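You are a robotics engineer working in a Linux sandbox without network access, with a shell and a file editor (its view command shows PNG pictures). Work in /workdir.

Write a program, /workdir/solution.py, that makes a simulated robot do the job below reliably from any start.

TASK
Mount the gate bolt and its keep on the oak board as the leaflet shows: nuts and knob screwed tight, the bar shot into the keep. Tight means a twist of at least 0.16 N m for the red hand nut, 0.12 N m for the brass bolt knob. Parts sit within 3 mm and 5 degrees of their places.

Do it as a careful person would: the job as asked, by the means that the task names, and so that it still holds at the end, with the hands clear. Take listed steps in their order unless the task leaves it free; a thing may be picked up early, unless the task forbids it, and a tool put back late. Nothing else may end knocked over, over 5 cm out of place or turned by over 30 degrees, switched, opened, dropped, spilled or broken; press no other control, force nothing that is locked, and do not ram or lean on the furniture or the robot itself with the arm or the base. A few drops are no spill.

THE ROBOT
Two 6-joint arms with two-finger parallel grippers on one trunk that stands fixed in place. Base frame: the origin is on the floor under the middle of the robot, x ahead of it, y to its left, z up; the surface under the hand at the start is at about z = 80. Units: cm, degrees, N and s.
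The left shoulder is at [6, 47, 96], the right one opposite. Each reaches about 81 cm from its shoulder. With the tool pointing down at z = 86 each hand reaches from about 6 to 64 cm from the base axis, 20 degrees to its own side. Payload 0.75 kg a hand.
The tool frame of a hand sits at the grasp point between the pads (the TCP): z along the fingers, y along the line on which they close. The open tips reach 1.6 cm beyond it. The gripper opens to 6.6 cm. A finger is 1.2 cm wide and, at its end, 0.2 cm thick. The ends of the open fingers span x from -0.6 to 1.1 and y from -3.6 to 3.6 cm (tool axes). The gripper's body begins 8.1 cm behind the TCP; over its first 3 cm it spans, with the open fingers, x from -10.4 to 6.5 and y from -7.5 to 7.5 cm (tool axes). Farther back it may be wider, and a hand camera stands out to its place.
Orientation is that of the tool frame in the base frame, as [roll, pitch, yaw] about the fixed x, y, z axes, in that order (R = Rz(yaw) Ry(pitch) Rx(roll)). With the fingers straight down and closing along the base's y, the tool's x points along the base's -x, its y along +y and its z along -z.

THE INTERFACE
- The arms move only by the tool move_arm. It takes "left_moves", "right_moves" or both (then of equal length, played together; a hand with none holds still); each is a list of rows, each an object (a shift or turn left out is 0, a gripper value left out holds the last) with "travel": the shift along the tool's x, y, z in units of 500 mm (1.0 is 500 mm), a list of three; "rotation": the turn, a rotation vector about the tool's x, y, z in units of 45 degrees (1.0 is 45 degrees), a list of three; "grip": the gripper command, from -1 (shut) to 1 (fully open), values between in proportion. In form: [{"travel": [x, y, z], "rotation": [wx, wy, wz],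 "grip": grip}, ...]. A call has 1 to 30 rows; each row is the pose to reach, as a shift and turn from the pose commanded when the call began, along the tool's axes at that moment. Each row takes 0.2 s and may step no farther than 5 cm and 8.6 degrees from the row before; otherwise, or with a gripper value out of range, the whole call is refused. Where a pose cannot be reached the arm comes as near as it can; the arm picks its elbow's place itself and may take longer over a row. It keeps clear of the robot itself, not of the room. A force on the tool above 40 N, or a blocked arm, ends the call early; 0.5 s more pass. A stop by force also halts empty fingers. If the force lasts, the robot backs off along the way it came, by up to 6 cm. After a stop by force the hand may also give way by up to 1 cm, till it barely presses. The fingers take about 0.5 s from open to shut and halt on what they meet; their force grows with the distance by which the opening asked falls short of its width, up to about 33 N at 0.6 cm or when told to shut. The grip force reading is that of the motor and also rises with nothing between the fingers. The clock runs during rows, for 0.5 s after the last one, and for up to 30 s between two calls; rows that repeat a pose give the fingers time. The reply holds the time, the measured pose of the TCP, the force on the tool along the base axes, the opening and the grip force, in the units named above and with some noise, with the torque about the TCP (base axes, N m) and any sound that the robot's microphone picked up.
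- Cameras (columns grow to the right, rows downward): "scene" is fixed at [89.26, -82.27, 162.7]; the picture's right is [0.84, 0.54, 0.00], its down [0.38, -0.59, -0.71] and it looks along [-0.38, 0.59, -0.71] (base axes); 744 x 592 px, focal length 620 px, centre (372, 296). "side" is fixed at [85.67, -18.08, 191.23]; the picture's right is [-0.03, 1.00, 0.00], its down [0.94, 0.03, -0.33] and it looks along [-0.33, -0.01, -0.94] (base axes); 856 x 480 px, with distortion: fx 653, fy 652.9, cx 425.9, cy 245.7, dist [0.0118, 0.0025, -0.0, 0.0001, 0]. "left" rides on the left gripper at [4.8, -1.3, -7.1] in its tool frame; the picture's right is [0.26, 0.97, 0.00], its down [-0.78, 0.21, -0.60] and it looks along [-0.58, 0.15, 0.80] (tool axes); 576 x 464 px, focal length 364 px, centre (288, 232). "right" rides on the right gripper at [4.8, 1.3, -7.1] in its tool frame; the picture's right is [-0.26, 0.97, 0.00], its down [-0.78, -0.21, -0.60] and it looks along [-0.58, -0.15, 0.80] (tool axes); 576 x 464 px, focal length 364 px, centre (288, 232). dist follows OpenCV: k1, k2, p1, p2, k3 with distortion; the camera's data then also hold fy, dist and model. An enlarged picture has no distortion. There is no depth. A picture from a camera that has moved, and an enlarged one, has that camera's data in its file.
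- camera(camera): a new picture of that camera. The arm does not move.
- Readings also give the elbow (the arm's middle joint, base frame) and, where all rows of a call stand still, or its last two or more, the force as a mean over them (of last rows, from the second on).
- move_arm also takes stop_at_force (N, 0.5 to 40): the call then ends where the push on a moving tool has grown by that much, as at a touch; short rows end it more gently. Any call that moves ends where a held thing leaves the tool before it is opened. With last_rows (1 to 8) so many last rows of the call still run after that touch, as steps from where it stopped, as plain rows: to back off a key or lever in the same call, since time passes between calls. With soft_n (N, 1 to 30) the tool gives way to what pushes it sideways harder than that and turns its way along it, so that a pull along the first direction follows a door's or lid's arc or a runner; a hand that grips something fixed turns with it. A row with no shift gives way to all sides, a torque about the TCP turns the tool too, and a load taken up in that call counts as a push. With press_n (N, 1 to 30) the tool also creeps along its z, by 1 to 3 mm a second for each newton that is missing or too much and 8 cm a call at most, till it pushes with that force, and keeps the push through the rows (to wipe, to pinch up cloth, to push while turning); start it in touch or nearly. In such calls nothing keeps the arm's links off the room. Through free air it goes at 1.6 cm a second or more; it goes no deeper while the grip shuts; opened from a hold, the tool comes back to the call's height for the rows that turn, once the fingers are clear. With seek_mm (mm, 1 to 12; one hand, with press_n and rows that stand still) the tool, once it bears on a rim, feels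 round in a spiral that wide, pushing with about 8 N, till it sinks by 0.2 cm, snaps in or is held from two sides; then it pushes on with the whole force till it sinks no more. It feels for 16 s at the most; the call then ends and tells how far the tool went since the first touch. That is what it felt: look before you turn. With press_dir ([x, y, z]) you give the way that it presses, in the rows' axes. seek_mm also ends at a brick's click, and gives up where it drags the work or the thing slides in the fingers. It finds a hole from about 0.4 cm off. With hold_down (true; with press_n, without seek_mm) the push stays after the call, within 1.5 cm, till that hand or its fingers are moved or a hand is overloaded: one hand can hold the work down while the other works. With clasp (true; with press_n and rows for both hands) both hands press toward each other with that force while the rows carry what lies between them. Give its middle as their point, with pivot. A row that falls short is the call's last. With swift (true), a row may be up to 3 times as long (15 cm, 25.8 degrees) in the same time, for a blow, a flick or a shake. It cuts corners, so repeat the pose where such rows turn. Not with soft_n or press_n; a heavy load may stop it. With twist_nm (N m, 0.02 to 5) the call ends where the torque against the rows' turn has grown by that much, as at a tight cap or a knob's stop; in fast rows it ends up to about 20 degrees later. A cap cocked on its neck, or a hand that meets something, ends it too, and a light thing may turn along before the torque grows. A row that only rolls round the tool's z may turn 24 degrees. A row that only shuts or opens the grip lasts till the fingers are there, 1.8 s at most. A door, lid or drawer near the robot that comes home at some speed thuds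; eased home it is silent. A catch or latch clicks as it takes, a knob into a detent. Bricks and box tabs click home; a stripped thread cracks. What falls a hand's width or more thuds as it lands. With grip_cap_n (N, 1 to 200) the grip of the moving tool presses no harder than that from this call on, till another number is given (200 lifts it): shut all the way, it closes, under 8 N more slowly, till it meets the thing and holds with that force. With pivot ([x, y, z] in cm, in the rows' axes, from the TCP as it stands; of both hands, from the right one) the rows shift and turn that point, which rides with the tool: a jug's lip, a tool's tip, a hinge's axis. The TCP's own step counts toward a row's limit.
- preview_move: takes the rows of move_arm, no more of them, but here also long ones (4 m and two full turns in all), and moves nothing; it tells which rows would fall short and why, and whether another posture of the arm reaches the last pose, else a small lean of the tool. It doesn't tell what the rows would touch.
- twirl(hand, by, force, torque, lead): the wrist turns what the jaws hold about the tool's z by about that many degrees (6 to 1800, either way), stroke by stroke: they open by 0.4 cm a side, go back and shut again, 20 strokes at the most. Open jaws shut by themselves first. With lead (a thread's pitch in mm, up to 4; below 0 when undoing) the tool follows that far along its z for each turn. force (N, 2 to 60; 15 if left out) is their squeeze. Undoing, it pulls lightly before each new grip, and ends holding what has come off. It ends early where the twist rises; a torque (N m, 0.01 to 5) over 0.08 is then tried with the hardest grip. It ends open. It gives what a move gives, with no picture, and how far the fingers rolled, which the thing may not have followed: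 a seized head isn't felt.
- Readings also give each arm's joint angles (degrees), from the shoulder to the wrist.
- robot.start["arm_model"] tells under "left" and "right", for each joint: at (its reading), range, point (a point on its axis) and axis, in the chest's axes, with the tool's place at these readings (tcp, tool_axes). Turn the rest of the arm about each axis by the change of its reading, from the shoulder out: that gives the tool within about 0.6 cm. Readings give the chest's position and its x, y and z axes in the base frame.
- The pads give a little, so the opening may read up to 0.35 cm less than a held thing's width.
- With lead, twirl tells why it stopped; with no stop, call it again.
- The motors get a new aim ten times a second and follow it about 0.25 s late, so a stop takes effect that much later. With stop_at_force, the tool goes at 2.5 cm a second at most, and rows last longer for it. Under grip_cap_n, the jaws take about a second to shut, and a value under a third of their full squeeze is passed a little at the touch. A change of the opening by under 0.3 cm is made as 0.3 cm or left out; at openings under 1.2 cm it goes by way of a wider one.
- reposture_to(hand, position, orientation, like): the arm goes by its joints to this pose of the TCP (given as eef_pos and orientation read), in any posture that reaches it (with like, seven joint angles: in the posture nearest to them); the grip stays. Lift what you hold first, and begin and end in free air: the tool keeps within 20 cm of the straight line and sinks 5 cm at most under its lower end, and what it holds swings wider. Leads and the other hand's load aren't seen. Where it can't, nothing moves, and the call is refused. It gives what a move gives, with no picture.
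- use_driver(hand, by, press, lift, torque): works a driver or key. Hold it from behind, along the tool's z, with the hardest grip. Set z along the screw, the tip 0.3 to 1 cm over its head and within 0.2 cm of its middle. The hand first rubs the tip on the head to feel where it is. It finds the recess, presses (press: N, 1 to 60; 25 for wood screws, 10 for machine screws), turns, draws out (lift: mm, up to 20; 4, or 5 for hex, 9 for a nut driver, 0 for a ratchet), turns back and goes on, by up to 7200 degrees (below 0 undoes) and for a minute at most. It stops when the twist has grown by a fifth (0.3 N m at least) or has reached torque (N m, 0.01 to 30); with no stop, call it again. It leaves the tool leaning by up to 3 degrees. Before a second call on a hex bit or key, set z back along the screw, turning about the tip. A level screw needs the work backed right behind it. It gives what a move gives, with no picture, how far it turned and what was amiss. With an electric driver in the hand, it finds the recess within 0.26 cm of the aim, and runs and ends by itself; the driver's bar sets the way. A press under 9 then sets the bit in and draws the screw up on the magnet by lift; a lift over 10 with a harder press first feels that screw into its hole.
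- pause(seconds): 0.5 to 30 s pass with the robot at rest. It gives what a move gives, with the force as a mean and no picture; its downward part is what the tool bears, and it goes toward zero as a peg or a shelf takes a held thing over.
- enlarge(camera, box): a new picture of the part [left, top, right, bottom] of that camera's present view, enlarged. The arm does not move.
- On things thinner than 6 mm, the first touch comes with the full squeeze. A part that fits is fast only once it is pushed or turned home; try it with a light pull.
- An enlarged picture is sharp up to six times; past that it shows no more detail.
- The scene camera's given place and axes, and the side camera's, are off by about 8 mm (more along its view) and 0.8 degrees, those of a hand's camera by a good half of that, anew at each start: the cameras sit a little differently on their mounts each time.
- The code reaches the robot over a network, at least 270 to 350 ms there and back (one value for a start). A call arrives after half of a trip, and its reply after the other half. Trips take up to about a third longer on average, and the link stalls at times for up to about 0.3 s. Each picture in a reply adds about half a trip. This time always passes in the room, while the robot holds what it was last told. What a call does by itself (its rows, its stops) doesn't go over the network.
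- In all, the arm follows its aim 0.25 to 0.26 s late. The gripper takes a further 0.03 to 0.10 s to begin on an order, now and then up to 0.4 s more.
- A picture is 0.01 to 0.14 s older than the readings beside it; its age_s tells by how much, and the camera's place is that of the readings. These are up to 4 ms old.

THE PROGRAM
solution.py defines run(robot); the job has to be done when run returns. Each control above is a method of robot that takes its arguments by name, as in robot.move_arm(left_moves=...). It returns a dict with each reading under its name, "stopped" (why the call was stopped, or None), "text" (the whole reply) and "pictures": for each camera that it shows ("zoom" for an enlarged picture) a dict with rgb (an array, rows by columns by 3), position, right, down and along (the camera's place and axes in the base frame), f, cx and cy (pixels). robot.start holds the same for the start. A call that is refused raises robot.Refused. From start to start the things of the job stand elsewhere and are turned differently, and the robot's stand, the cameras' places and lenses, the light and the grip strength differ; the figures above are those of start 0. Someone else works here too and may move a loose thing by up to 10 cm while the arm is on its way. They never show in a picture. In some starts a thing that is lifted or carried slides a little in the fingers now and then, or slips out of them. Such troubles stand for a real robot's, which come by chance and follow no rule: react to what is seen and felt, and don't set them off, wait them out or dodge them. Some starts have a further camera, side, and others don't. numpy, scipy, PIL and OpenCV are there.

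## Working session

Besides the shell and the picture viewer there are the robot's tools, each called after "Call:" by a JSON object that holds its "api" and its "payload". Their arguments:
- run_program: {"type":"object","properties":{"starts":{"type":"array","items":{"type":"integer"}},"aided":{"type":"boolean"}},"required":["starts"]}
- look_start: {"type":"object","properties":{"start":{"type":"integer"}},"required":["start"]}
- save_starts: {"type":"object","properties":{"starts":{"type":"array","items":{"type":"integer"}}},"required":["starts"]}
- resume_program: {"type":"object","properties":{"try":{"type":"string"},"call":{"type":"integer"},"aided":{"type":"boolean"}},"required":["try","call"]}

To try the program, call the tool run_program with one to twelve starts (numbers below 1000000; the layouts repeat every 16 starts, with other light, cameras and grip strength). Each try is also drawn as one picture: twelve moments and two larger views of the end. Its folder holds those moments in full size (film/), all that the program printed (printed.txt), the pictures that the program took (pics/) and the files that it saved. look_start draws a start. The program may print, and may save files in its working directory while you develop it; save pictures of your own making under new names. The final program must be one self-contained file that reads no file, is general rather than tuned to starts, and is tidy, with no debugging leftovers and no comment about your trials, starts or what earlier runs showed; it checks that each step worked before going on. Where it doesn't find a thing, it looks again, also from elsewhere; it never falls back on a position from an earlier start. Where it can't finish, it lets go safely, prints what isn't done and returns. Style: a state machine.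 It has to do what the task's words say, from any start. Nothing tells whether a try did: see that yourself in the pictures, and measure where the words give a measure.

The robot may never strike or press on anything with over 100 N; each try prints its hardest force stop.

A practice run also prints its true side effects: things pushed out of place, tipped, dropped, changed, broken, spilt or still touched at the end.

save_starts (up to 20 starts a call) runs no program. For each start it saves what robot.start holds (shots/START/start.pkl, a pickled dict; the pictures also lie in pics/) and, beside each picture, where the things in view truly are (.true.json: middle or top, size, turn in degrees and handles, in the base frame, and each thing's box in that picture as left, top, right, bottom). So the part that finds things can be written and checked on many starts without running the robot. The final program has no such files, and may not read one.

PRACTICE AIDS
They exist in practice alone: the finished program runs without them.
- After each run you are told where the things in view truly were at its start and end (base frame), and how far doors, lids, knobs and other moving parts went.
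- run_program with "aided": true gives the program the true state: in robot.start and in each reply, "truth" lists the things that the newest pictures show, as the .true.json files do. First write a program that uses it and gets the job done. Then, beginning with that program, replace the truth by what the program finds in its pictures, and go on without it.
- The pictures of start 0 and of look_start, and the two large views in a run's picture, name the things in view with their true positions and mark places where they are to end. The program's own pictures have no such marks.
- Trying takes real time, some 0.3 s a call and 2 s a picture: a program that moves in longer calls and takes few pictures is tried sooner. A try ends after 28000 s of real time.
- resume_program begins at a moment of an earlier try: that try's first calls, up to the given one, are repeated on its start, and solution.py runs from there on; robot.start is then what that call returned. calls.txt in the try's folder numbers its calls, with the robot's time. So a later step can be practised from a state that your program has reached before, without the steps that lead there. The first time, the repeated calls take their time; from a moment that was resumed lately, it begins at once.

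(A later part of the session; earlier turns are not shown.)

```bash
cd /workdir && ls && ls dev dev/src && cat solution.py && wc -l dev/src/*.py
```

```text
dev
pics
runs
shots
solution.py
start0
dev:
__pycache__
arm0.py
base0.py
build.sh
expl.py
geo.py
kin.py
mont.py
pics.py
rec.py
sfm.py
sfm2.py
shape.py
shapefit.py
sol.py
src
viz.py

dev/src:
10_geo.py
20_shape.py
30_arm.py
40_calib.py
import sys;sys.path.insert(0,'/workdir/dev')
from expl import *
import builtins
def job(R):
    TR=R.start['truth']
    (A,L),views=setup(R)
    b=[t for t in TR if t['name']=='oak sample board'][0];B=pose(rot(b['yaw']*Z),np.array(b['centre'])+[0,0,1.1])
    nuts=sorted([np.array(t['centre']) for t in TR if t['name']=='red hand nut'],key=lambda c:np.hypot(c[0]-6,c[1]+47))
    N=shift(nuts[0]-[0,0,1.4]);yaw=20
    G=lambda N:pointing_down(N[:3,3]+[0,0,2.8-.75+1.6],yaw)@shift(-.08,0,0)
    R.tag='nut'
    A.swing_to(A.joints_for(shift(-3,-3,12)@G(N)))
    for h in(7,2.5):
        A.slide_to(shift(0,0,h)@G(N));v=A.look(ball(N,1.4,2.8))
        N,sh,sp=fit([(NUT,v)],N,[1,1,.5,1,1,.01],(.8,.4,.2,.1));print('nut',brief(N),round(sh,2),sp,nuts[0])
    A.jaws(3.6);A.slide_to(G(N),.8,True);print(A.settle(G(N),slack=.12),A.miss(G(N)))
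    A.jaws(0);print('grip',A.width,A.reply['right_finger_force'])
    H=inv(A.T)@N
    A.slide_to(shift(0,0,7)@A.T);R.tag='held'
    v=A.look(ball(A.T@H,1.4,2.8));F,sh,sp=fit([(NUT,v)],A.T@H,[.3,.1,.3,3,3,.01],(.3,.15,.08));print('held',brief(H),brief(inv(A.T)@F),round(sh,2),sp,truth(R,'red hand nut',A.T[:3,3]),F[:3,3]);H=inv(A.T)@F
    S=np.array([PLATE_X-1,2,0]);R.tag='stud'
    def goal(h):
        P=apply(B,S+[0,0,h]);D=pointing_down((0,0,0),yaw);D=pose(swing((D@H)[:3,2],B[:3,2]))@D
        return shift(P-(D@H)[:3,3])@D
    A.swing_to(A.joints_for(goal(8)))
    for h in(6,3.6):
        A.slide_to(goal(h));v=A.look() if h>5 else A.look(apply(B,[[-5,-3,0],[0,3,1.3]]));v.cover(ball(A.T@H,1.3,2.8))
        B,sh,sp=fit([(OAK,v)],B,[1,1,.5,.7,.7,1] if h>5 else [.2,.2,.15,.3,.3,.3],(.8,.4,.2,.1) if h>5 else (.2,.1));print('oak',brief(B),round(sh,2),sp)
    for h in(2.2,1.7):
        A.slide_to(goal(h),.6,True);print(h,A.settle(goal(h),H[:3,3],within=.04),A.miss(goal(h),H[:3,3]),A.force)
    A.look(ball(A.T@H,2,2.8));print(truth(R,'red hand nut',A.T[:3,3]),apply(A.T,H[:3,3]),apply(B,S))
    for h in(1.3,1.0,.7,.4):
        A.slide_to(goal(h),.5);print(h,A.miss(goal(h),H[:3,3]),A.force,A.width)
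    A.look(ball(A.T@H,2,2.8));print(truth(R,'red hand nut',A.T[:3,3]))
    R.tag='twirl'
    def rows(seq,**kw):
        r=A.take(R.move_arm(right_moves=[dict(travel=[0,0,z/50],rotation=[0,0,w/45],grip=g/3.3-1) for w,z,g in seq],**kw))
        if r['stopped']:A.forget_aim()
        else:A.aim=A.chain.polished(A.chain.forward(A.aim)@shift(0,0,seq[-1][1]),A.aim)+[0,0,0,0,0,seq[-1][0]]
        return r
    def rep(t):print(t,round(A.reply['clock']),'roll',round(A.q[5],1),'lag',round(A.aim[5]-A.read[5],2),apply(inv(B),A.T[:3,3])-S,A.force,A.reply['right_moment'][2],A.width,A.reply['right_finger_force'],[l for l in A.reply['text'].split('\n') if 'sound' in l])
    def see():
        v=A.look(ball(B@shift(S),2,3.8));F,sh,sp=fit([(NUT,v)],pose(B[:3,:3],apply(A.T,[0,0,3.7])),[.5,.5,.3,1,1,.01],(.5,.3,.15,.08))
        print('   ',brief(inv(A.T)@F),round(sh,2),truth(R,'red hand nut',A.T[:3,3]),truth(R,'oak sample board'));return F
    A.opening=0;A.slide_to(goal(.8),.5);rep('eased')
    for k in range(7):
        n=int((150-A.q[5])/22);ws=np.linspace(0,150-A.q[5],n+2)[1:]
        r=rows([(0,.08,0)]+[(w,.08,0) for w in ws],grip_cap_n=8,twist_nm=.1);rep('turn')
        if r['stopped']:break
        ws=np.linspace(0,-300,15)[1:];rows([(0,0,3.4)]+[(w,0,3.4) for w in ws]+[(ws[-1],0,0)])
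        if k%3==0:rep('back');F=see()
    A.jaws(3.4)
    def hand(F,roll):
        T=A.chain.forward(np.r_[A.q[:5],roll]);return shift(apply(F,[0,0,2.8])-apply(T,[.33,0,.9]))@T
    A.slide_to(hand(F,A.q[5]),.5,True);A.settle(hand(F,A.q[5]),slack=.12);F=see();A.jaws(0,grip_cap_n=200);F=see();rep('grip')
    def turnby(d,step,**kw):
        n=int(np.ceil(abs(d)/step));T=A.T
        return A.follow([A.joints_for(T@shift(.33,0,0)@turn(Z*d*(i+1)/n)@shift(-.33,0,0)) for i in range(n)],**kw)
    for k in range(5):
        st=turnby(55,4,twist_nm=.08);rep('turn')
        if st:break
    see()
    for k in range(16):
        if A.q[5]>165:break
        turnby(2 if k<8 else 5,1);rep('more')
        if k%4==3:see()
    A.jaws(4);A.slide_to(shift(0,0,6)@A.T);see()
run=recorded(job,('012_start17',102))
  143 dev/src/10_geo.py
  275 dev/src/20_shape.py
  223 dev/src/30_arm.py
   89 dev/src/40_calib.py
  730 total
```

```bash
cd /workdir && cat dev/src/10_geo.py dev/src/20_shape.py
```

```text
import itertools

import cv2
import numpy as np
from scipy.spatial import cKDTree
from scipy.spatial.transform import Rotation

TABLE = 80.0
X, Y, Z = np.eye(3)


# ---------------------------------------------------------------- poses and pictures (cm, degrees)

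def rot(vector):
    return cv2.Rodrigues(np.radians(np.asarray(vector, float)))[0]


def rotvec(R):
    return np.degrees(Rotation.from_matrix(R).as_rotvec())


def unit(v):
    return v / (np.linalg.norm(v, axis=-1, keepdims=True) + 1e-12)


def angle(a, b):
    return np.degrees(np.arccos(np.clip(unit(a) @ unit(b), -1, 1)))


def angle_about(axis, a, b):
    return np.degrees(np.arctan2(axis @ np.cross(a, b), a @ b - (a @ axis) * (b @ axis)))


def swing(a, b):
    """The least turn that takes the direction a to b."""
    return rot(unit(np.cross(a, b)) * angle(a, b))


def wrapped(degrees):
    return (degrees + 180) % 360 - 180


def pose(R=None, p=(0, 0, 0)):
    T = np.eye(4)
    if R is not None:
        T[:3, :3] = R
    T[:3, 3] = p
    return T


def shift(*p):
    return pose(None, np.ravel(p))


def turn(vector):
    return pose(rot(vector))


def inv(T):
    return pose(T[:3, :3].T, -T[:3, :3].T @ T[:3, 3])


def apply(T, P):
    return np.asarray(P, float) @ T[:3, :3].T + T[:3, 3]


def nudged(T, x):
    return T @ pose(rot(x[3:]), x[:3])


def difference(A, B):
    """The shift and the turn from pose B to pose A, along the base axes."""
    return np.r_[A[:3, 3] - B[:3, 3], rotvec(A[:3, :3] @ B[:3, :3].T)]


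def between(A, B, t):
    d = difference(B, A) * t
    return pose(rot(d[3:]) @ A[:3, :3], A[:3, 3] + d[:3])


def squared_up(columns):
    u, _, v = np.linalg.svd(np.stack(columns, 1))
    return u @ v


DOWN = turn(180 * Y)


def pointing_down(p, yaw=0.0):
    """A tool pose with the fingers down; at yaw 0 the hand's camera looks away from the robot."""
    return pose(rot(yaw * Z), p) @ DOWN


class View:
    """A picture and the pose of the camera that took it."""

    def __init__(self, picture):
        self.rgb = picture["rgb"]
        self.given = pose(squared_up([picture[k] for k in ("right", "down", "along")]), picture["position"])
        self.T = self.given
        self.f, self.c = picture["f"], np.array([picture["cx"], picture["cy"]]) - 0.5
        self.size = np.array(self.rgb.shape[1::-1])
        self.covered = np.zeros(self.rgb.shape[:2], bool)
        self.blurred = {}

    def smooth(self, sigma):
        key = round(2 * np.log2(sigma / 0.7))
        if key not in self.blurred:
            self.blurred[key] = cv2.GaussianBlur(self.rgb.astype("f4"), (0, 0), 0.7 * 2 ** (key / 2))
        return self.blurred[key]

    def depth(self, P):
        return (np.asarray(P, float) - self.T[:3, 3]) @ self.T[:3, 2]

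    def project(self, P):
        Q = (np.asarray(P, float) - self.T[:3, 3]) @ self.T[:3, :3]
        return Q[..., :2] / np.maximum(Q[..., 2:], 1e-3) * self.f + self.c

    def shows(self, P):
        uv = self.project(P)
        ij = np.clip(np.round(uv), 0, self.size - 1).astype(int)
        within = (self.depth(P) > 2) & (uv > 2).all(-1) & (uv < self.size - 3).all(-1)
        return within & ~self.covered[ij[..., 1], ij[..., 0]]

    def rays(self, uv):
        xy = (np.asarray(uv, float) - self.c) / self.f
        return np.concatenate([xy, np.ones_like(xy[..., :1])], -1) @ self.T[:3, :3].T

    def on_level(self, uv, z):
        d = self.rays(uv)
        return self.T[:3, 3] + d * ((z - self.T[2, 3]) / np.minimum(d[..., 2:], -1e-3))

    def cover(self, P, margin=0):
        """Marks the hull of these points as hiding what lies behind it."""
        P = np.asarray(P, float)
        uv = self.project(P[self.depth(P) > 0.5])
        if len(uv) > 2:
            mask = np.zeros(self.covered.shape, "u1")
            hull = cv2.convexHull(np.clip(uv, -20000, 20000).astype("i4"))
            cv2.fillConvexPoly(mask, hull, 1)
            if margin >= 1:
                cv2.polylines(mask, [hull], True, 1, int(2 * margin))
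            self.covered |= mask > 0


# ---------------------------------------------------------------- shapes, and fitting them to pictures

# A material is told from its surroundings by one mix of R, G and B that is higher inside it.
ANY, BLACK, RED, STEEL, SHADE = range(5)
MIX = np.array([[0, 0, 0], [-1, 0, 0.6], [1, -2, 1], [-0.35, 0, 1], [-0.6, -0.3, 0]], float)


class Shape:
    """The edges of a rigid thing, with enough of its volume to tell which of them a camera sees."""

    def __init__(self, step):
        self.step, self.rows, self.limbs, self.boxes, self.rounds = step, [], [], [], []

    def edge(self, a, b, n1, n2, kind=ANY, smooth=False, weight=1.0, face=False):
        a, b = np.array(a, float), np.array(b, float)
        length = np.linalg.norm(b - a)
        count = max(1, round(length / self.step))
        weight *= min(1.0, length / self.step)
        for t in (np.arange(count) + 0.5) / count:
            self.rows.append([*(a + t * (b - a)), *((b - a) / length), *n1, *n2, kind, smooth, weight, face])

    def prism(self, outline, lo, hi, kind, axes=(0, 1, 2), weights=(1.0, 1.0), face=False):
        """An anticlockwise outline in the first two axes, drawn out along the third."""
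        A = np.eye(3)[list(axes)]
        pts = np.array(outline, float) @ A[:2]
        sides = unit(np.roll(pts, -1, 0) - pts)
        normals = np.cross(sides, A[2])
        for i, a in enumerate(pts):
            b = pts[(i + 1) % len(pts)]
            if weights[0]:
                self.edge(a + lo * A[2], b + lo * A[2], -A[2], normals[i], kind, weight=weights[0])
            self.edge(a + hi * A[2], b + hi * A[2], A[2], normals[i], kind, weight=weights[1], face=face)
            if weights[0]:
                smooth = normals[i] @ normals[i - 1] > 0.5
                self.edge(a + lo * A[2], a + hi * A[2], normals[i - 1], normals[i], kind, smooth, weights[0])

    def ring(self, centre, r, n1, n2, kind, weight=1.0, count=None, face=False, smooth=False):
        """A circle about z; the normals of the faces that meet in it are given as (outward, up)."""
        count = count or max(12, round(2 * np.pi * r / self.step))
        for t in np.arange(count) * 2 * np.pi / count:
            out, up = np.array([np.cos(t), np.sin(t), 0]), np.array([0, 0, 1.0])
            self.rows.append([*(centre + r * out), -out[1], out[0], 0, *(n1[0] * out + n1[1] * up),
                              *(n2[0] * out + n2[1] * up), kind, smooth, weight, face])

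    def lathe(self, xy, profile, kind, weight=1.0, foot=1.0):
        """A turned body; the profile lists (radius, height) from the bottom up."""
        pts = np.array(profile, float)
        sides = unit(np.diff(pts, axis=0))
        normals = np.vstack([[0, -1], sides[:, ::-1] * [1, -1], [0, 1]])
        for i, (r, z) in enumerate(pts):
            if i or foot:
                self.ring(np.array([*xy, z]), r, normals[i], normals[i + 1], kind, weight * (1 if i else foot),
                          smooth=normals[i] @ normals[i + 1] > 0.9)
        for a, b, n in zip(pts, pts[1:], normals[1:]):
            if b[1] > a[1]:
                self.limbs.append((np.array([*xy, 0.0]), a, b, n, kind, weight))
        self.rounds.append((np.array(xy, float), pts))

    def solid(self, lo, hi):
        self.boxes.append((np.array(lo, float), np.array(hi, float)))

    def inside(self, P, margin=0.03):
        hit = np.zeros(P.shape[:-1], bool)
        for lo, hi in self.boxes:
            hit |= ((P > lo + margin) & (P < hi - margin)).all(-1)
        for xy, pts in self.rounds:
            r = np.interp(P[..., 2], pts[:, 1], pts[:, 0], left=0, right=0)
            hit |= np.hypot(P[..., 0] - xy[0], P[..., 1] - xy[1]) < r - margin
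        return hit

    def seen(self, eye):
        """Points of the edges seen from eye: place, tangent, outward direction, material and weight."""
        rows = [np.asarray(self.rows)]
        self.rows = rows[0]
        for origin, a, b, n, kind, weight in self.limbs:
            d = eye - origin
            reach = (a[0] * n[0] - (d[2] - a[1]) * n[1]) / (n[0] * max(np.hypot(*d[:2]), 1e-6))
            if abs(reach) < 1:
                count = max(1, round(np.linalg.norm(b - a) / min(self.step, 0.2)))
                for t in np.arctan2(d[1], d[0]) + np.arccos(reach) * np.array([1, -1]):
                    B = np.array([[np.cos(t), np.sin(t), 0], [0, 0, 1]])
                    normal, look = n @ B, 0.01 * unit(d - a @ B)
                    rows.append([[*(origin + (a + s * (b - a)) @ B), *(unit(b - a) @ B), *(normal + look),
                                  *(normal - look), kind, 1, weight, 0] for s in (np.arange(count) + 0.5) / count])
        rows = np.vstack(rows)
        to_eye = unit(eye - rows[:, :3])
        f1, f2 = (rows[:, 6:9] * to_eye).sum(1) > 0, (rows[:, 9:12] * to_eye).sum(1) > 0
        keep = (f1 ^ f2) | (f1 & f2 & (rows[:, 13] == 0))
        rows, to_eye, crease, f1 = rows[keep], to_eye[keep], (f1 & f2)[keep], f1[keep]
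        line = to_eye[:, None] * np.r_[0.1:1:0.1, 1:4.5:0.2][:, None]
        keep = ~self.inside(rows[:, None, :3] + line).any(1)
        face = (rows[:, 15] > 0) & f1
        inner = ~face & (crease | self.inside(rows[:, None, :3] - line).any(1))
        out = np.where(face[:, None], rows[:, 9:12] - rows[:, 6:9] * (rows[:, 6:9] * rows[:, 9:12]).sum(1)[:, None],
                       rows[:, 6:9] + rows[:, 9:12])
        kind = np.where(inner, ANY, rows[:, 12]).astype(int)
        weight = rows[:, 14] * np.where(inner, 0.4, 1.0)
        return rows[keep, :3], rows[keep, 3:6], out[keep], kind[keep], weight[keep]


def rounded(a, b, r):
    turn = np.radians([0, 30, 60, 90])
    return [((a - r) * sx + r * np.cos(t + k * np.pi / 2), (b - r) * sy + r * np.sin(t + k * np.pi / 2))
            for k, (sx, sy) in enumerate([(1, 1), (-1, 1), (-1, -1), (1, -1)]) for t in turn]


SHEET, GUIDE_TOP, GUIDE_OUT, GUIDE_IN, HOLE_Y, HOLE_R = 0.3, 2.0, 0.97, 0.73, 2.0, 0.36


def fitting(half, guides, holes):
    """The bolt plate or the keep: a sheet with holes, under square guides that run along x."""
    s = Shape(0.25)
    s.prism(rounded(half, 2.9, 0.4), 0, SHEET, BLACK, weights=(0.7, 1.0))
    s.solid([-half + 0.05, -2.85, 0], [half - 0.05, 2.85, SHEET])
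    o, i, top, roof = GUIDE_OUT, GUIDE_IN, GUIDE_TOP, GUIDE_TOP - GUIDE_OUT + GUIDE_IN
    arch = [(i, SHEET), (o, SHEET), (o, top - 0.2), (o - 0.06, top - 0.06), (o - 0.2, top), (0.2 - o, top),
            (0.06 - o, top - 0.06), (-o, top - 0.2), (-o, SHEET), (-i, SHEET), (-i, roof), (i, roof)]
    for x in guides:
        s.prism(arch, x - 1, x + 1, BLACK, axes=(1, 2, 0))
        s.solid([x - 1, 0.05 - o, roof], [x + 1, o - 0.05, top])
        s.solid([x - 1, i, 0], [x + 1, o, top - 0.1])
        s.solid([x - 1, -o, 0], [x + 1, -i, top - 0.1])
    for x, y in holes:
        s.ring(np.array([x, y, SHEET]), HOLE_R, (0, 1), (-1, 0), ANY, 1.2)
    return s


OAK_TOP, STUD_TOP, PLATE_X, KEEP_X = 3.5, 1.3, -2.15, 6.7


def stud(s, xy, top=STUD_TOP, weight=2.0):
    s.lathe(xy, [(0.3, 0), (0.3, top - 0.12), (0.2, top)], STEEL, weight, foot=0.3)


def oak_board(stagger):
    s = Shape(0.4)
    for a, b in ((-10.5, 4.55), (5.05, 10.5)):
        s.solid([a, -5, -OAK_TOP], [b, 5, 0])
        for y in (-5, 5):
            s.edge((a, y, 0), (b, y, 0), (0, 0, 1), (0, y / 5, 0))
    for x, side, kind in ((-10.5, -1, ANY), (10.5, 1, ANY), (4.55, 1, ANY), (5.05, -1, ANY)):
        s.edge((x, -5, 0), (x, 5, 0), (0, 0, 1), (side, 0, 0), kind)
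    for xy in ((PLATE_X - stagger, 2), (PLATE_X + stagger, -2), (KEEP_X, -2)):
        stud(s, xy)
    stud(s, (KEEP_X, 2), 1.0)
    return s


def hand_nut():
    s = Shape(0.15)
    s.lathe((0, 0), [(0.65, 0), (0.65, 1.8), (1.19, 1.8), (1.19, 2.8)], RED, foot=0.7)
    s.ring(np.array([0, 0, 2.8]), 0.32, (0, 1), (-1, 0), ANY)
    return s


def knob():
    s = Shape(0.15)
    s.lathe((0, 0), [(0.2, 0), (0.3, 0.12), (0.3, 0.7), (0.55, 0.7), (0.55, 3.0), (1.25, 3.4), (1.25, 4.3),
                     (1.05, 4.58), (0.6, 4.75), (0.05, 4.8)], ANY)
    return s


def steel_bar():
    s = Shape(0.3)
    h = 0.65
    for k in range(4):
        R = rot([90 * k, 0, 0])
        up, side = R @ [0, 0, 1.0], R @ [0, 1.0, 0]
        s.edge(R @ [-8.2, h, h], R @ [8.2, h, h], up, side, ANY)
        for e in (-1, 1):
            slope = unit(up * 0.3 + [0.15 * e, 0, 0])
            s.edge(R @ [8.5 * e, -0.5, 0.5], R @ [8.5 * e, 0.5, 0.5], slope, (e, 0, 0), ANY, weight=3)
    s.solid([-8.4, -h, -h], [8.4, h, h])
    return s


def candidates(view, uv, normal, kind, span):
    """Looks across each edge point for steps in colour: the best three, as offsets and strengths."""
    step = max(0.5, span / 12)
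    s = np.arange(-span - 2 * step, span + 2.01 * step, step)
    along = normal[:, ::-1] * [1, -1]
    image = view.smooth(max(0.7, 0.7 * step))
    grid = (uv[:, None] + s[:, None] * normal[:, None]).astype("f4")
    side = (along[:, None] * max(1.2, step)).astype("f4")
    strip = sum(cv2.remap(image, grid + k * side, None, cv2.INTER_LINEAR, borderMode=cv2.BORDER_REPLICATE)
                for k in (-1, 0, 1)) / 3
    change = strip[:, 2:] - strip[:, :-2]
    level = np.sqrt(strip[:, 1:-1].mean(2) + 25)
    plain = np.linalg.norm(change, axis=2) * 0.5
    strength = np.where(kind[:, None] == ANY, plain, -np.einsum("nsc,nc->ns", change, MIX[kind])) / level
    a, b, c = strength[:, :-2], strength[:, 1:-1], strength[:, 2:]
    peak = np.where((b > a) & (b >= c) & (b > 0), b, 0)
    offset = s[2:-2] + step * 0.5 * (a - c) / np.minimum(a - 2 * b + c, -1e-6)
    best = np.argsort(-peak, axis=1)[:, :3]
    peak, offset = np.take_along_axis(peak, best, 1), np.take_along_axis(offset, best, 1)
    return np.where(peak > 0, offset, 0), peak ** 2 / (peak ** 2 + 0.25) * (peak / (peak[:, :1] + 1e-6)) ** 0.5


def edge_points(shape, T, view):
    P, D, out, kind, weight = shape.seen(apply(inv(T), view.T[:3, 3]))
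    W = apply(T, P)
    uv = view.project(W)
    tangent = view.project(W + 0.01 * D @ T[:3, :3].T) - uv
    normal = unit(tangent[:, ::-1] * [1, -1] + 1e-9)
    normal *= np.where((normal * (view.project(W + 0.01 * out @ T[:3, :3].T) - uv)).sum(1) < 0, -1, 1)[:, None]
    depth = view.depth(W)
    weight = weight * np.clip(np.linalg.norm(tangent, axis=1) * depth / view.f / 0.007, 0, 1)
    ok = view.shows(W)
    return P[ok], uv[ok], normal[ok], kind[ok], weight[ok], depth[ok]


STEPS = [nudged(np.eye(4), 1e-3 * e) for e in np.eye(6)]


def fit(sights, T, sigma, spans=(0.6, 0.3, 0.12), prior=None):
    """Moves the pose T until a shape's edges lie on the pictures' edges; sights pairs shapes with views.

    sigma (cm and degrees, along the shape's axes) is how far it may stray from the prior pose.
    Returns the pose, the share of edges that were found, and the pose's uncertainty.
    """
    prior = T if prior is None else prior
    stiff = np.diag(1 / np.asarray(sigma, float) ** 2)
    share, spread = 0.0, np.asarray(sigma, float)
    for span in spans:
        parts = []
        for shape, view in sights:
            P, uv, normal, kind, weight, depth = edge_points(shape, T, view)
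            if len(P) < 6:
                continue
            scale = view.f / np.median(depth)
            pixels = max(2.5, span * scale)
            offset, strength = candidates(view, uv, normal, kind, pixels)
            J = np.stack([((view.project(apply(T @ step, P)) - uv) * normal).sum(1) * 1e3 for step in STEPS], 1)
            noise = np.full(len(P), np.hypot(0.4, 0.012 * scale))
            parts.append((J, offset, strength, weight, np.full(len(P), pixels), noise))
        if not parts:
            return T, 0.0, spread
        J, offset, strength, weight, pixels, noise = (np.concatenate(a) for a in zip(*parts))
        away = inv(T) @ prior
        x0, x = np.r_[away[:3, 3], rotvec(away[:3, :3])], np.zeros(6)
        for width in (0.7, 0.5, 0.4, 0.3, 0.22, 0.16, 0.16):
            tolerance = np.maximum(width * pixels, 1.3 * noise)
            miss = offset - (J @ x)[:, None]
            like = strength * np.exp(-0.5 * (miss / tolerance[:, None]) ** 2)
            total = like.sum(1) + 1e-9
            w = weight * total / (total + 0.15) / np.maximum(tolerance, noise) ** 2
            H = J.T @ (J * w[:, None]) + stiff
            x = x + np.linalg.solve(H, J.T @ (w * (like * miss).sum(1) / total) + stiff @ (x0 - x))
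        T = nudged(T, x)
        near = strength * np.exp(-0.5 * ((offset - (J @ x)[:, None]) / (2.5 * noise[:, None])) ** 2)
        share, spread = near.max(1) @ weight / weight.sum(), np.sqrt(np.diag(np.linalg.inv(H)))
    return T, share, spread


FINGER_TIP = 1.6


def finger_corners(side, width, length):
    """The four corners of a finger's section at that distance from its tip, in the tool's frame."""
    x0, x1 = -0.163 - 0.367 * length, 0.83 + 0.189 * length
    y0, y1 = width / 2 + 0.1 * length, width / 2 + 0.147 + 0.455 * length
    return np.array([[x, side * y, FINGER_TIP - length] for x, y in ((x0, y0), (x1, y0), (x1, y1), (x0, y1))])


def fingers(width):
    s = Shape(0.12)
    for side in (-1, 1):
        tip, root = finger_corners(side, width, 0), finger_corners(side, width, 4.0)
        normals = unit(np.cross(np.roll(tip, -1, 0) - tip, tip - root)) * side
        for i in range(4):
            s.edge(tip[i], root[i], normals[i - 1], normals[i], BLACK, weight=0.4)
            s.edge(tip[i], tip[(i + 1) % 4], (0, 0, 1), normals[i], BLACK, weight=2.0)
    return s
```

```bash
cd /workdir && cat dev/src/30_arm.py dev/src/40_calib.py dev/rec.py dev/expl.py
```

```text
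# ---------------------------------------------------------------- the arms

class Setback(Exception):
    """A step did not go as planned."""


class Chain:
    """An arm's six turning joints, from the robot's own description of them."""

    def __init__(self, start, side):
        model = start["arm_model"][side]
        chest = pose(squared_up(start["chest axes"]), start["chest position"])
        self.used = [i for i, (low, high) in enumerate(model["range"]) if high > low]
        self.low, self.high = np.array(model["range"])[self.used].T
        self.at = np.array(model["at"])[self.used]
        self.points = apply(chest, np.array(model["point"])[self.used])
        self.axes = unit(np.array(model["axis"])[self.used] @ chest[:3, :3].T)
        self.tool = chest @ pose(squared_up(model["tool_axes"]), model["tcp"])
        straight_wrist = np.r_[self.at[:3], 0, 0, 0]
        self.tool, self.axes, self.points = self.links(straight_wrist)
        self.at, self.shoulder = straight_wrist, self.points[1]

    def links(self, q):
        """The tool's pose, the joints' axes and a point on each."""
        R, p, axes, points = np.eye(3), np.zeros(3), [], []
        for axis, point, change in zip(self.axes, self.points, q - self.at):
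            axes.append(R @ axis)
            points.append(R @ point + p)
            step = rot(axis * change)
            R, p = R @ step, p + R @ (point - step @ point)
        return pose(R, p) @ self.tool, np.array(axes), np.array(points)

    def forward(self, q):
        return self.links(q)[0]

    def slopes(self, q):
        T, axes, points = self.links(q)
        return np.vstack([np.radians(np.cross(axes, T[:3, 3] - points)).T, axes.T])

    def polished(self, T, q):
        for _ in range(3):
            J = self.slopes(q)
            q = q + np.linalg.solve(J.T @ J + 1e-6 * np.eye(6), J.T @ difference(T, self.forward(q)))
        return q

    def solve(self, T, margin=4.0):
        """The joint angles for the pose T, elbow up and that far within their ranges, or None."""
        shoulder, elbow, wrist = self.points[[1, 2, 4]]
        upper, fore = elbow - shoulder, wrist - elbow
        goal = apply(T @ inv(self.tool), wrist) - shoulder
        a, b = np.linalg.norm(upper), np.linalg.norm(fore)
        cosine = (goal @ goal - a * a - b * b) / (2 * a * b)
        if abs(cosine) >= 1:
            return None
        base = angle_about(self.axes[0], upper + fore, goal)
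        bend = np.degrees(np.arccos(cosine)) - angle(upper, fore)
        R0, R2 = rot(self.axes[0] * base), rot(self.axes[2] * bend)
        lift = angle_about(self.axes[1], upper + R2 @ fore, R0.T @ goal)
        B = np.stack([self.axes[3], self.axes[4], np.cross(self.axes[3], self.axes[4])], 1)
        W = B.T @ (R0 @ rot(self.axes[1] * lift) @ R2).T @ T[:3, :3] @ self.tool[:3, :3].T @ B
        hand = np.arctan2([W[1, 0], np.hypot(W[1, 0], W[2, 0]), W[0, 1]], [-W[2, 0], W[0, 0], W[0, 2]])
        q = self.at + np.r_[base, lift, bend, np.degrees(hand)]
        inside = (q > self.low + margin).all() and (q < self.high - margin).all()
        return q if inside and q[4] > 3 * margin and q[2] > 4 * margin else None


class Arm:
    """One arm, steered by its joints. Poses are true ones, as far as the calibration knows them."""

    FRICTION = np.array([0.12, 0.75, 0.38, 0.17, 0.22, 0.1])  # degrees by which each joint trails its aim
    WIDEST = 6.6

    def __init__(self, robot, side):
        self.robot, self.side, self.sign = robot, side, 1 if side == "left" else -1
        self.chain = Chain(robot.start, side)
        self.offsets, self.heading = np.zeros(6), np.zeros(6)
        self.take(robot.start)
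        self.aim, self.opening = self.read.copy(), self.WIDEST
        self.lens = View(robot.start["pictures"][side])
        self.mount = self.given_mount = inv(self.T) @ self.lens.given

    @property
    def q(self):
        return self.read + self.offsets

    @property
    def T(self):
        return self.chain.forward(self.q)

    def take(self, reply):
        R = Rotation.from_euler("xyz", reply[f"{self.side}_orientation"], degrees=True).as_matrix()
        rough = np.array(reply[f"{self.side}_joint angles"])[self.chain.used]
        self.read = self.chain.polished(pose(R, reply[f"{self.side}_eef_pos"]), rough)
        self.width, self.force = reply[f"{self.side}_grip_width"], np.array(reply[f"{self.side}_ft_force"])
        self.reply = reply
        return reply

    def forget_aim(self):
        """After a call that steers by itself, the aim is somewhere near the reading."""
        self.aim, self.heading = self.read.copy(), np.zeros(6)

    def send(self, aims, **options):
        """Plays joint aims as rows; returns why the call was stopped, if it was."""
        while len(aims):
            start, rows, w = inv(self.chain.forward(self.aim)), [], np.zeros(3)
            for aim in aims[:30]:
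                D = start @ self.chain.forward(aim)
                short = rotvec(D[:3, :3])
                w = min(short, short - 360 * unit(short), key=lambda v: np.linalg.norm(v - w))
                rows.append(dict(travel=list(D[:3, 3] / 50), rotation=list(w / 45), grip=self.opening / 3.3 - 1))
            reply = self.take(self.robot.move_arm(**{f"{self.side}_moves": rows}, **options))
            self.aim, aims = aims[len(rows) - 1], aims[len(rows):]
            if reply["stopped"]:
                self.forget_aim()
                return reply["stopped"]
        return None

    def follow(self, path, learn=False, **options):
        """Takes the joints along a path, each aimed ahead by what its friction holds it back."""
        last, lead, aims = self.q, self.aim - self.read, []
        moved = np.zeros(6, bool)
        for i, q in enumerate(path):
            moving = np.abs(q - last) > 0.02
            self.heading, last = np.where(moving, np.sign(q - last), self.heading), np.where(moving, q, last)
            moved |= moving
            gain = 0.65 if i < len(path) - 1 else 1.0
            lead = lead + gain * moved * (self.heading * self.FRICTION - lead)
            aims.append(last - self.offsets + lead)
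        stopped = self.send(aims, **options)
        if learn and not stopped:
            self.aim = self.aim - 0.5 * np.clip(path[-1] - self.q, -0.8, 0.8) * moved
        return stopped

    def joints_for(self, T):
        q = self.chain.solve(T, 0.5)
        if q is None:
            raise Setback(f"the {self.side} arm cannot reach that far")
        return self.chain.polished(T, q)

    @staticmethod
    def pacing(poses, speed):
        """Shares of the way for each row, easing in and out; the poses are spread evenly along it."""
        steps = np.array([difference(b, a) for a, b in zip(poses, poses[1:])])
        need = max(np.linalg.norm(steps[:, :3], axis=1).max() / speed,
                   np.linalg.norm(steps[:, 3:], axis=1).max() / min(6.5, 4 * speed)) * len(steps)
        count = int(np.ceil(need)) + 2
        pace = np.minimum(1, np.minimum(np.arange(1, count + 1) / 2, np.arange(count, 0, -1) / 2.5))
        return np.cumsum(pace) / pace.sum()

    def swing_to(self, q, speed=3.2):
        start = self.q
        poses = [self.chain.forward(start + (q - start) * t) for t in np.linspace(0, 1, 9)]
        stopped = self.follow([start + (q - start) * t for t in self.pacing(poses, speed)])
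        if stopped:
            raise Setback(f"the {self.side} arm was stopped: {stopped}")

    def slide_to(self, T, speed=1.5, learn=False, **options):
        start = self.T
        path = [self.joints_for(between(start, T, t)) for t in self.pacing([start, T], speed)]
        return self.follow(path + path[-1:], learn, **options)

    def miss(self, T, point=(0, 0, 0)):
        """How far a point of the tool, and the tool's turn, are from what the pose T asks."""
        return difference(T @ shift(point), self.T @ shift(point))

    def trim(self, T, point=(0, 0, 0), free=Z, slack=0.25):
        """A small step towards T. The point is held to its place across the direction free; the wrist,
        which has the least friction, does what is too fine for the large joints."""
        J = self.chain.slopes(self.q)
        J[:3] += np.radians(np.cross(J[3:].T, self.T[:3, :3] @ point)).T
        W = np.zeros((6, 6))
        W[:3, :3] = (np.eye(3) - np.outer(free, free)) / 0.02 + np.outer(free, free) / slack
        W[3:, 3:] = np.diag([1 / 0.7, 1 / 0.7, 1 / 0.25])
        effort = np.diag(np.array([0.2, 0.3, 0.3, 0.5, 0.5, 1.0]) ** -2)
        wanted, use = W @ self.miss(T, point), np.ones(6, bool)
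        for _ in range(2):
            A = W @ J * use
            step = np.linalg.solve(A.T @ A + effort, A.T @ wanted)
            use &= (np.abs(step) > [0.1, 0.25, 0.2, 0.04, 0.04, 0.08]) | (step * self.heading > 0.02)
        return self.follow([self.q + step * t for t in (0.5, 0.85, 1, 1)], learn=True)

    def settle(self, T, point=(0, 0, 0), free=Z, within=0.05, slack=0.25):
        """Trims until the point is that near its place; returns what is left."""
        for attempt in range(6):
            miss = self.miss(T, point)
            along = miss[:3] @ free
            across = np.linalg.norm(miss[:3] - along * free)
            if attempt == 5 or across < within and abs(along) < slack and np.abs(miss[3:]).max() < 1.2:
                return across
            self.trim(T, point, free, slack)

    def jaws(self, opening, **options):
        self.opening = float(np.clip(opening, 0, self.WIDEST))
        self.send([self.aim], **options)

    def look(self, points=None, margin=0.6):
        """A picture from the hand's camera, enlarged round the given points if there are any."""
        if points is None:
            picture = self.robot.camera(camera=self.side)["pictures"][self.side]
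        else:
            lens = self.lens
            lens.T = self.T @ self.mount
            uv = np.clip(lens.project(points), 0, lens.size)
            pad = margin * lens.f / max(np.median(lens.depth(points)), 3.0)
            half = lens.size / 2 * np.clip(((np.ptp(uv, axis=0) + 2 * pad) / lens.size).max(), 0.2, 1.0)
            middle = np.clip((uv.min(0) + uv.max(0)) / 2, half, lens.size - half)
            box = [int(round(v)) for v in np.r_[middle - half, middle + half]]
            picture = self.robot.enlarge(camera=self.side, box=box)["pictures"]["zoom"]
        view = View(picture)
        self.read = self.chain.polished(view.given @ inv(self.given_mount), self.read)
        view.T, view.arm, view.read, view.width = self.T @ self.mount, self, self.read, self.width
        self.mask_fingers(view)
        return view

    def mask_fingers(self, view):
        T = view.T @ inv(self.mount)
        view.covered[:] = False
        for side in (-1, 1):
            tip, knuckle, root = (finger_corners(side, view.width, length) for length in (0, 4.0, 7.5))
            view.cover(apply(T, np.vstack([tip, knuckle, root])), 0.006 * view.f)
            view.cover(apply(T, np.vstack([knuckle, root, knuckle + [0, 5 * side, 0], root + [0, 3 * side, 0]])))


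# ---------------------------------------------------------------- calibration

def measure_mount(arm):
    """Finds where the camera sits on the hand, from the fingers at three openings."""
    sights = []
    for opening in (4.2, 2.2, arm.WIDEST):
        arm.jaws(opening)
        view = arm.look()
        view.T, view.covered[:] = arm.mount, False
        sights.append((fingers(arm.width), view))
    spans = (1.2, 0.8, 0.5, 0.3, 0.15, 0.1)
    T, share, _ = max((fit(sights, shift(arm.mount[:3, 2] * d), [0.8] * 3 + [0.6] * 3, spans, np.eye(4))
                       for d in (0, -1, 1)), key=lambda found: found[1])
    if share > 0.5:
        arm.mount = inv(T) @ arm.mount
    return share > 0.5


def level_grid(low, high, z, scale):
    x, y = np.meshgrid(np.arange(low[0], high[0], 1 / scale), np.arange(low[1], high[1], 1 / scale))
    return np.stack([x, y, np.full_like(x, z)], -1)


def from_above(view, grid):
    """The picture laid onto a grid of points, and which of them it shows."""
    uv = np.clip(view.project(grid), -5, 5000).astype("f4")
    return cv2.remap(view.rgb, uv, None, cv2.INTER_CUBIC, borderMode=cv2.BORDER_REPLICATE), view.shows(grid)


def table_matches(views):
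    """Spots on the table seen in two pictures: the two pictures' numbers and the two rays."""
    low, scale = np.array([15, -50]), 10
    grid, sift, found = level_grid(low, (80, 60), TABLE, scale), cv2.SIFT_create(contrastThreshold=0.01), []
    for view in views:
        image, shown = from_above(view, grid)
        wooden = shown & (image[..., 0].astype(int) - image[..., 2] > 50) & (view.depth(grid) < 50)
        spots, codes = sift.detectAndCompute(image[..., 1].copy(), cv2.erode(wooden.astype("u1"), np.ones((9, 9))))
        xy = np.array([spot.pt for spot in spots]).reshape(-1, 2) / scale + low
        rays = (np.c_[xy, np.full(len(xy), TABLE)] - view.T[:3, 3]) @ view.T[:3, :3]
        found.append((xy, rays / rays[:, 2:], codes))
    matches = []
    for i, j in itertools.combinations(range(len(views)), 2):
        (xy1, rays1, codes1), (xy2, rays2, codes2) = found[i], found[j]
        if min(len(xy1), len(xy2)) < 10:
            continue
        pairs = [(m.queryIdx, m.trainIdx) for m, second in cv2.BFMatcher().knnMatch(codes1, codes2, k=2)
                 if m.distance < 0.85 * second.distance and np.linalg.norm(xy1[m.queryIdx] - xy2[m.trainIdx]) < 8]
        if len(pairs) >= 10:
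            a, b = np.array(pairs).T
            agree = np.flatnonzero(cv2.findHomography(xy1[a], xy2[b], cv2.RANSAC, 0.12)[1])
            if len(agree) >= 10:
                matches += [(i, j, *rays1[a[k]], *rays2[b[k]]) for k in agree[::1 + len(agree) // 30]]
    return np.array(matches).reshape(-1, 8)


def measure_joints(arms, views):
    """Finds the joints' offsets that bring all pictures of the table into agreement."""
    matches = table_matches(views)
    first, second = matches[:, :2].T.astype(int)
    sigma = np.r_[np.tile([0.7, 1.0, 1.0, 2.5, 2.5, 2.0], len(arms)),
                  np.tile([0.1, 0.15, 0.15, 0.3, 0.3, 0.3], len(views))]

    def cameras(x):
        offsets, play = np.split(x.reshape(-1, 6), [len(arms)])
        return np.array([view.arm.chain.forward(view.read + offsets[arms.index(view.arm)] + extra) @ view.arm.mount
                         for view, extra in zip(views, play)])

    def misfit(x):
        C = cameras(x)
        d = np.einsum("nij,nj->ni", C[first, :3, :3], matches[:, 2:5])
        P = C[first, :3, 3] + d * ((TABLE - C[first, 2, 3]) / d[:, 2])[:, None]
        Q = np.einsum("nji,nj->ni", C[second, :3, :3], P - C[second, :3, 3])
        return ((Q[:, :2] / Q[:, 2:] - matches[:, 5:7]) * views[0].f).ravel()

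    x = np.zeros(len(sigma))
    for tolerance in (30, 10, 4, 2, 1, 1):
        r = misfit(x)
        J = np.stack([(misfit(x + 1e-3 * e) - r) / 1e-3 for e in np.eye(len(x))], 1)
        w = 1 / (1 + (r / tolerance) ** 2)
        x -= np.linalg.solve(J.T @ (J * w[:, None]) + np.diag(sigma ** -2), J.T @ (w * r) + x / sigma ** 2)
    for arm, offsets in zip(arms, x.reshape(-1, 6)):
        arm.offsets = offsets.copy()
    for view, T in zip(views, cameras(x)):
        view.T = T
    good = np.abs(misfit(x)).reshape(-1, 2).max(1) < 1.5
    return [sum(views[i].arm is arm or views[j].arm is arm for i, j in zip(first[good], second[good]))
            for arm in arms]
"""development wrapper: records every call"""
import pickle,cv2,time,numpy as np,traceback
np.set_printoptions(precision=2,suppress=True,linewidth=200)
def pack(r):
    r=dict(r);r['pictures']={k:dict(p,rgb=cv2.imencode('.png',p['rgb'])[1]) for k,p in (r.get('pictures') or {}).items()};return r
def unpack(r):
    r=dict(r);r['pictures']={k:dict(p,rgb=cv2.imdecode(p['rgb'],1)) for k,p in r['pictures'].items()};return r
class Rec:
    def __init__(s,robot,replay=None):
        s.old=[]
        if replay:s.old=pickle.load(open('/workdir/runs/'+replay[0]+'/log.pkl','rb'))[:replay[1]+1]
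        s.robot=robot;s.start=unpack(s.old[0][2]) if s.old else robot.start;s.Refused=robot.Refused;s.log=[('start',{},pack(s.start),'')];s.tag='';s.n=0;s.truth={}
        s.note(s.start)
    def note(s,r):
        if r.get('truth'):s.last_truth=r['truth']
    def __getattr__(s,name):
        if name.startswith('_') or name=='last_truth':raise AttributeError(name)
        def call(**kw):
            try:
                if s.n+1<len(s.old):
                    assert s.old[s.n+1][0]==name,(s.n,name,s.old[s.n+1][0]);r=unpack(s.old[s.n+1][2])
                else:r=getattr(s.robot,name)(**kw)
            except s.Refused as e:print('REFUSED',name,e);raise
            s.n+=1;s.log.append((name,kw,pack(r),s.tag));s.note(r)
            if r.get('stopped'):print(f'   [{s.n}] {name} stopped:',r['stopped'])
            return r
        return call
    def dump(s):pickle.dump(s.log,open('log.pkl','wb'))
def recorded(f,replay=None):
    def run(robot):
        R=Rec(robot,replay)
        try:f(R)
        except Exception:print(traceback.format_exc()[-1500:])
        finally:R.dump()
    return run
from sol import *
from rec import *
NUT,OAK=hand_nut(),oak_board(1)
def setup(R,sides=('right','left')):
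    arms=[Arm(R,s) for s in sides];views=[]
    for a in arms:
        a.swing_to(a.joints_for(pointing_down([a.T[0,3],a.T[1,3],max(a.T[2,3],111)])));a.swing_to(a.joints_for(pointing_down([15,a.sign*30,113])))
    for a in arms:
        R.tag='survey'
        for i,(x,y,z,yaw,lean) in enumerate(((17,24,112,0,0),(18,4,111,-10,0),(31,2,107,-20,0),(40,8,105,0,12),(31,17,110,0,0),(30,12,107,55,0))+(((40,32,106,0,12),(28,36,110,0,0)) if a.sign>0 else ())):
            a.swing_to(a.joints_for(shift(x,y*a.sign,z)@turn(-lean*Y)@pointing_down((0,0,0),yaw*a.sign)))
            if i==2:R.tag='jaws';print('mount',measure_mount(a),a.mount[:3,3]);R.tag='survey'
            views.append(a.look())
        a.swing_to(a.joints_for(pointing_down([15,a.sign*30,113])))
    print('matches',measure_joints(arms,views),[a.offsets for a in arms])
    for v in views:v.arm.mask_fingers(v)
    return arms,views
def truth(R,name,near=None):
    T=[t for t in R.last_truth if t['name']==name]
    if near is not None:T=sorted(T,key=lambda t:np.linalg.norm(np.array(t['centre'])-near))[:1]
    return [(t['centre'],t['yaw'],t['tilt']) for t in T]
def ball(T,r,h):return apply(T,[[x,y,z] for x in(-r,r) for y in(-r,r) for z in(0,h)])
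def brief(T):return np.r_[T[:3,3],T[:2,2]*57.3]
```

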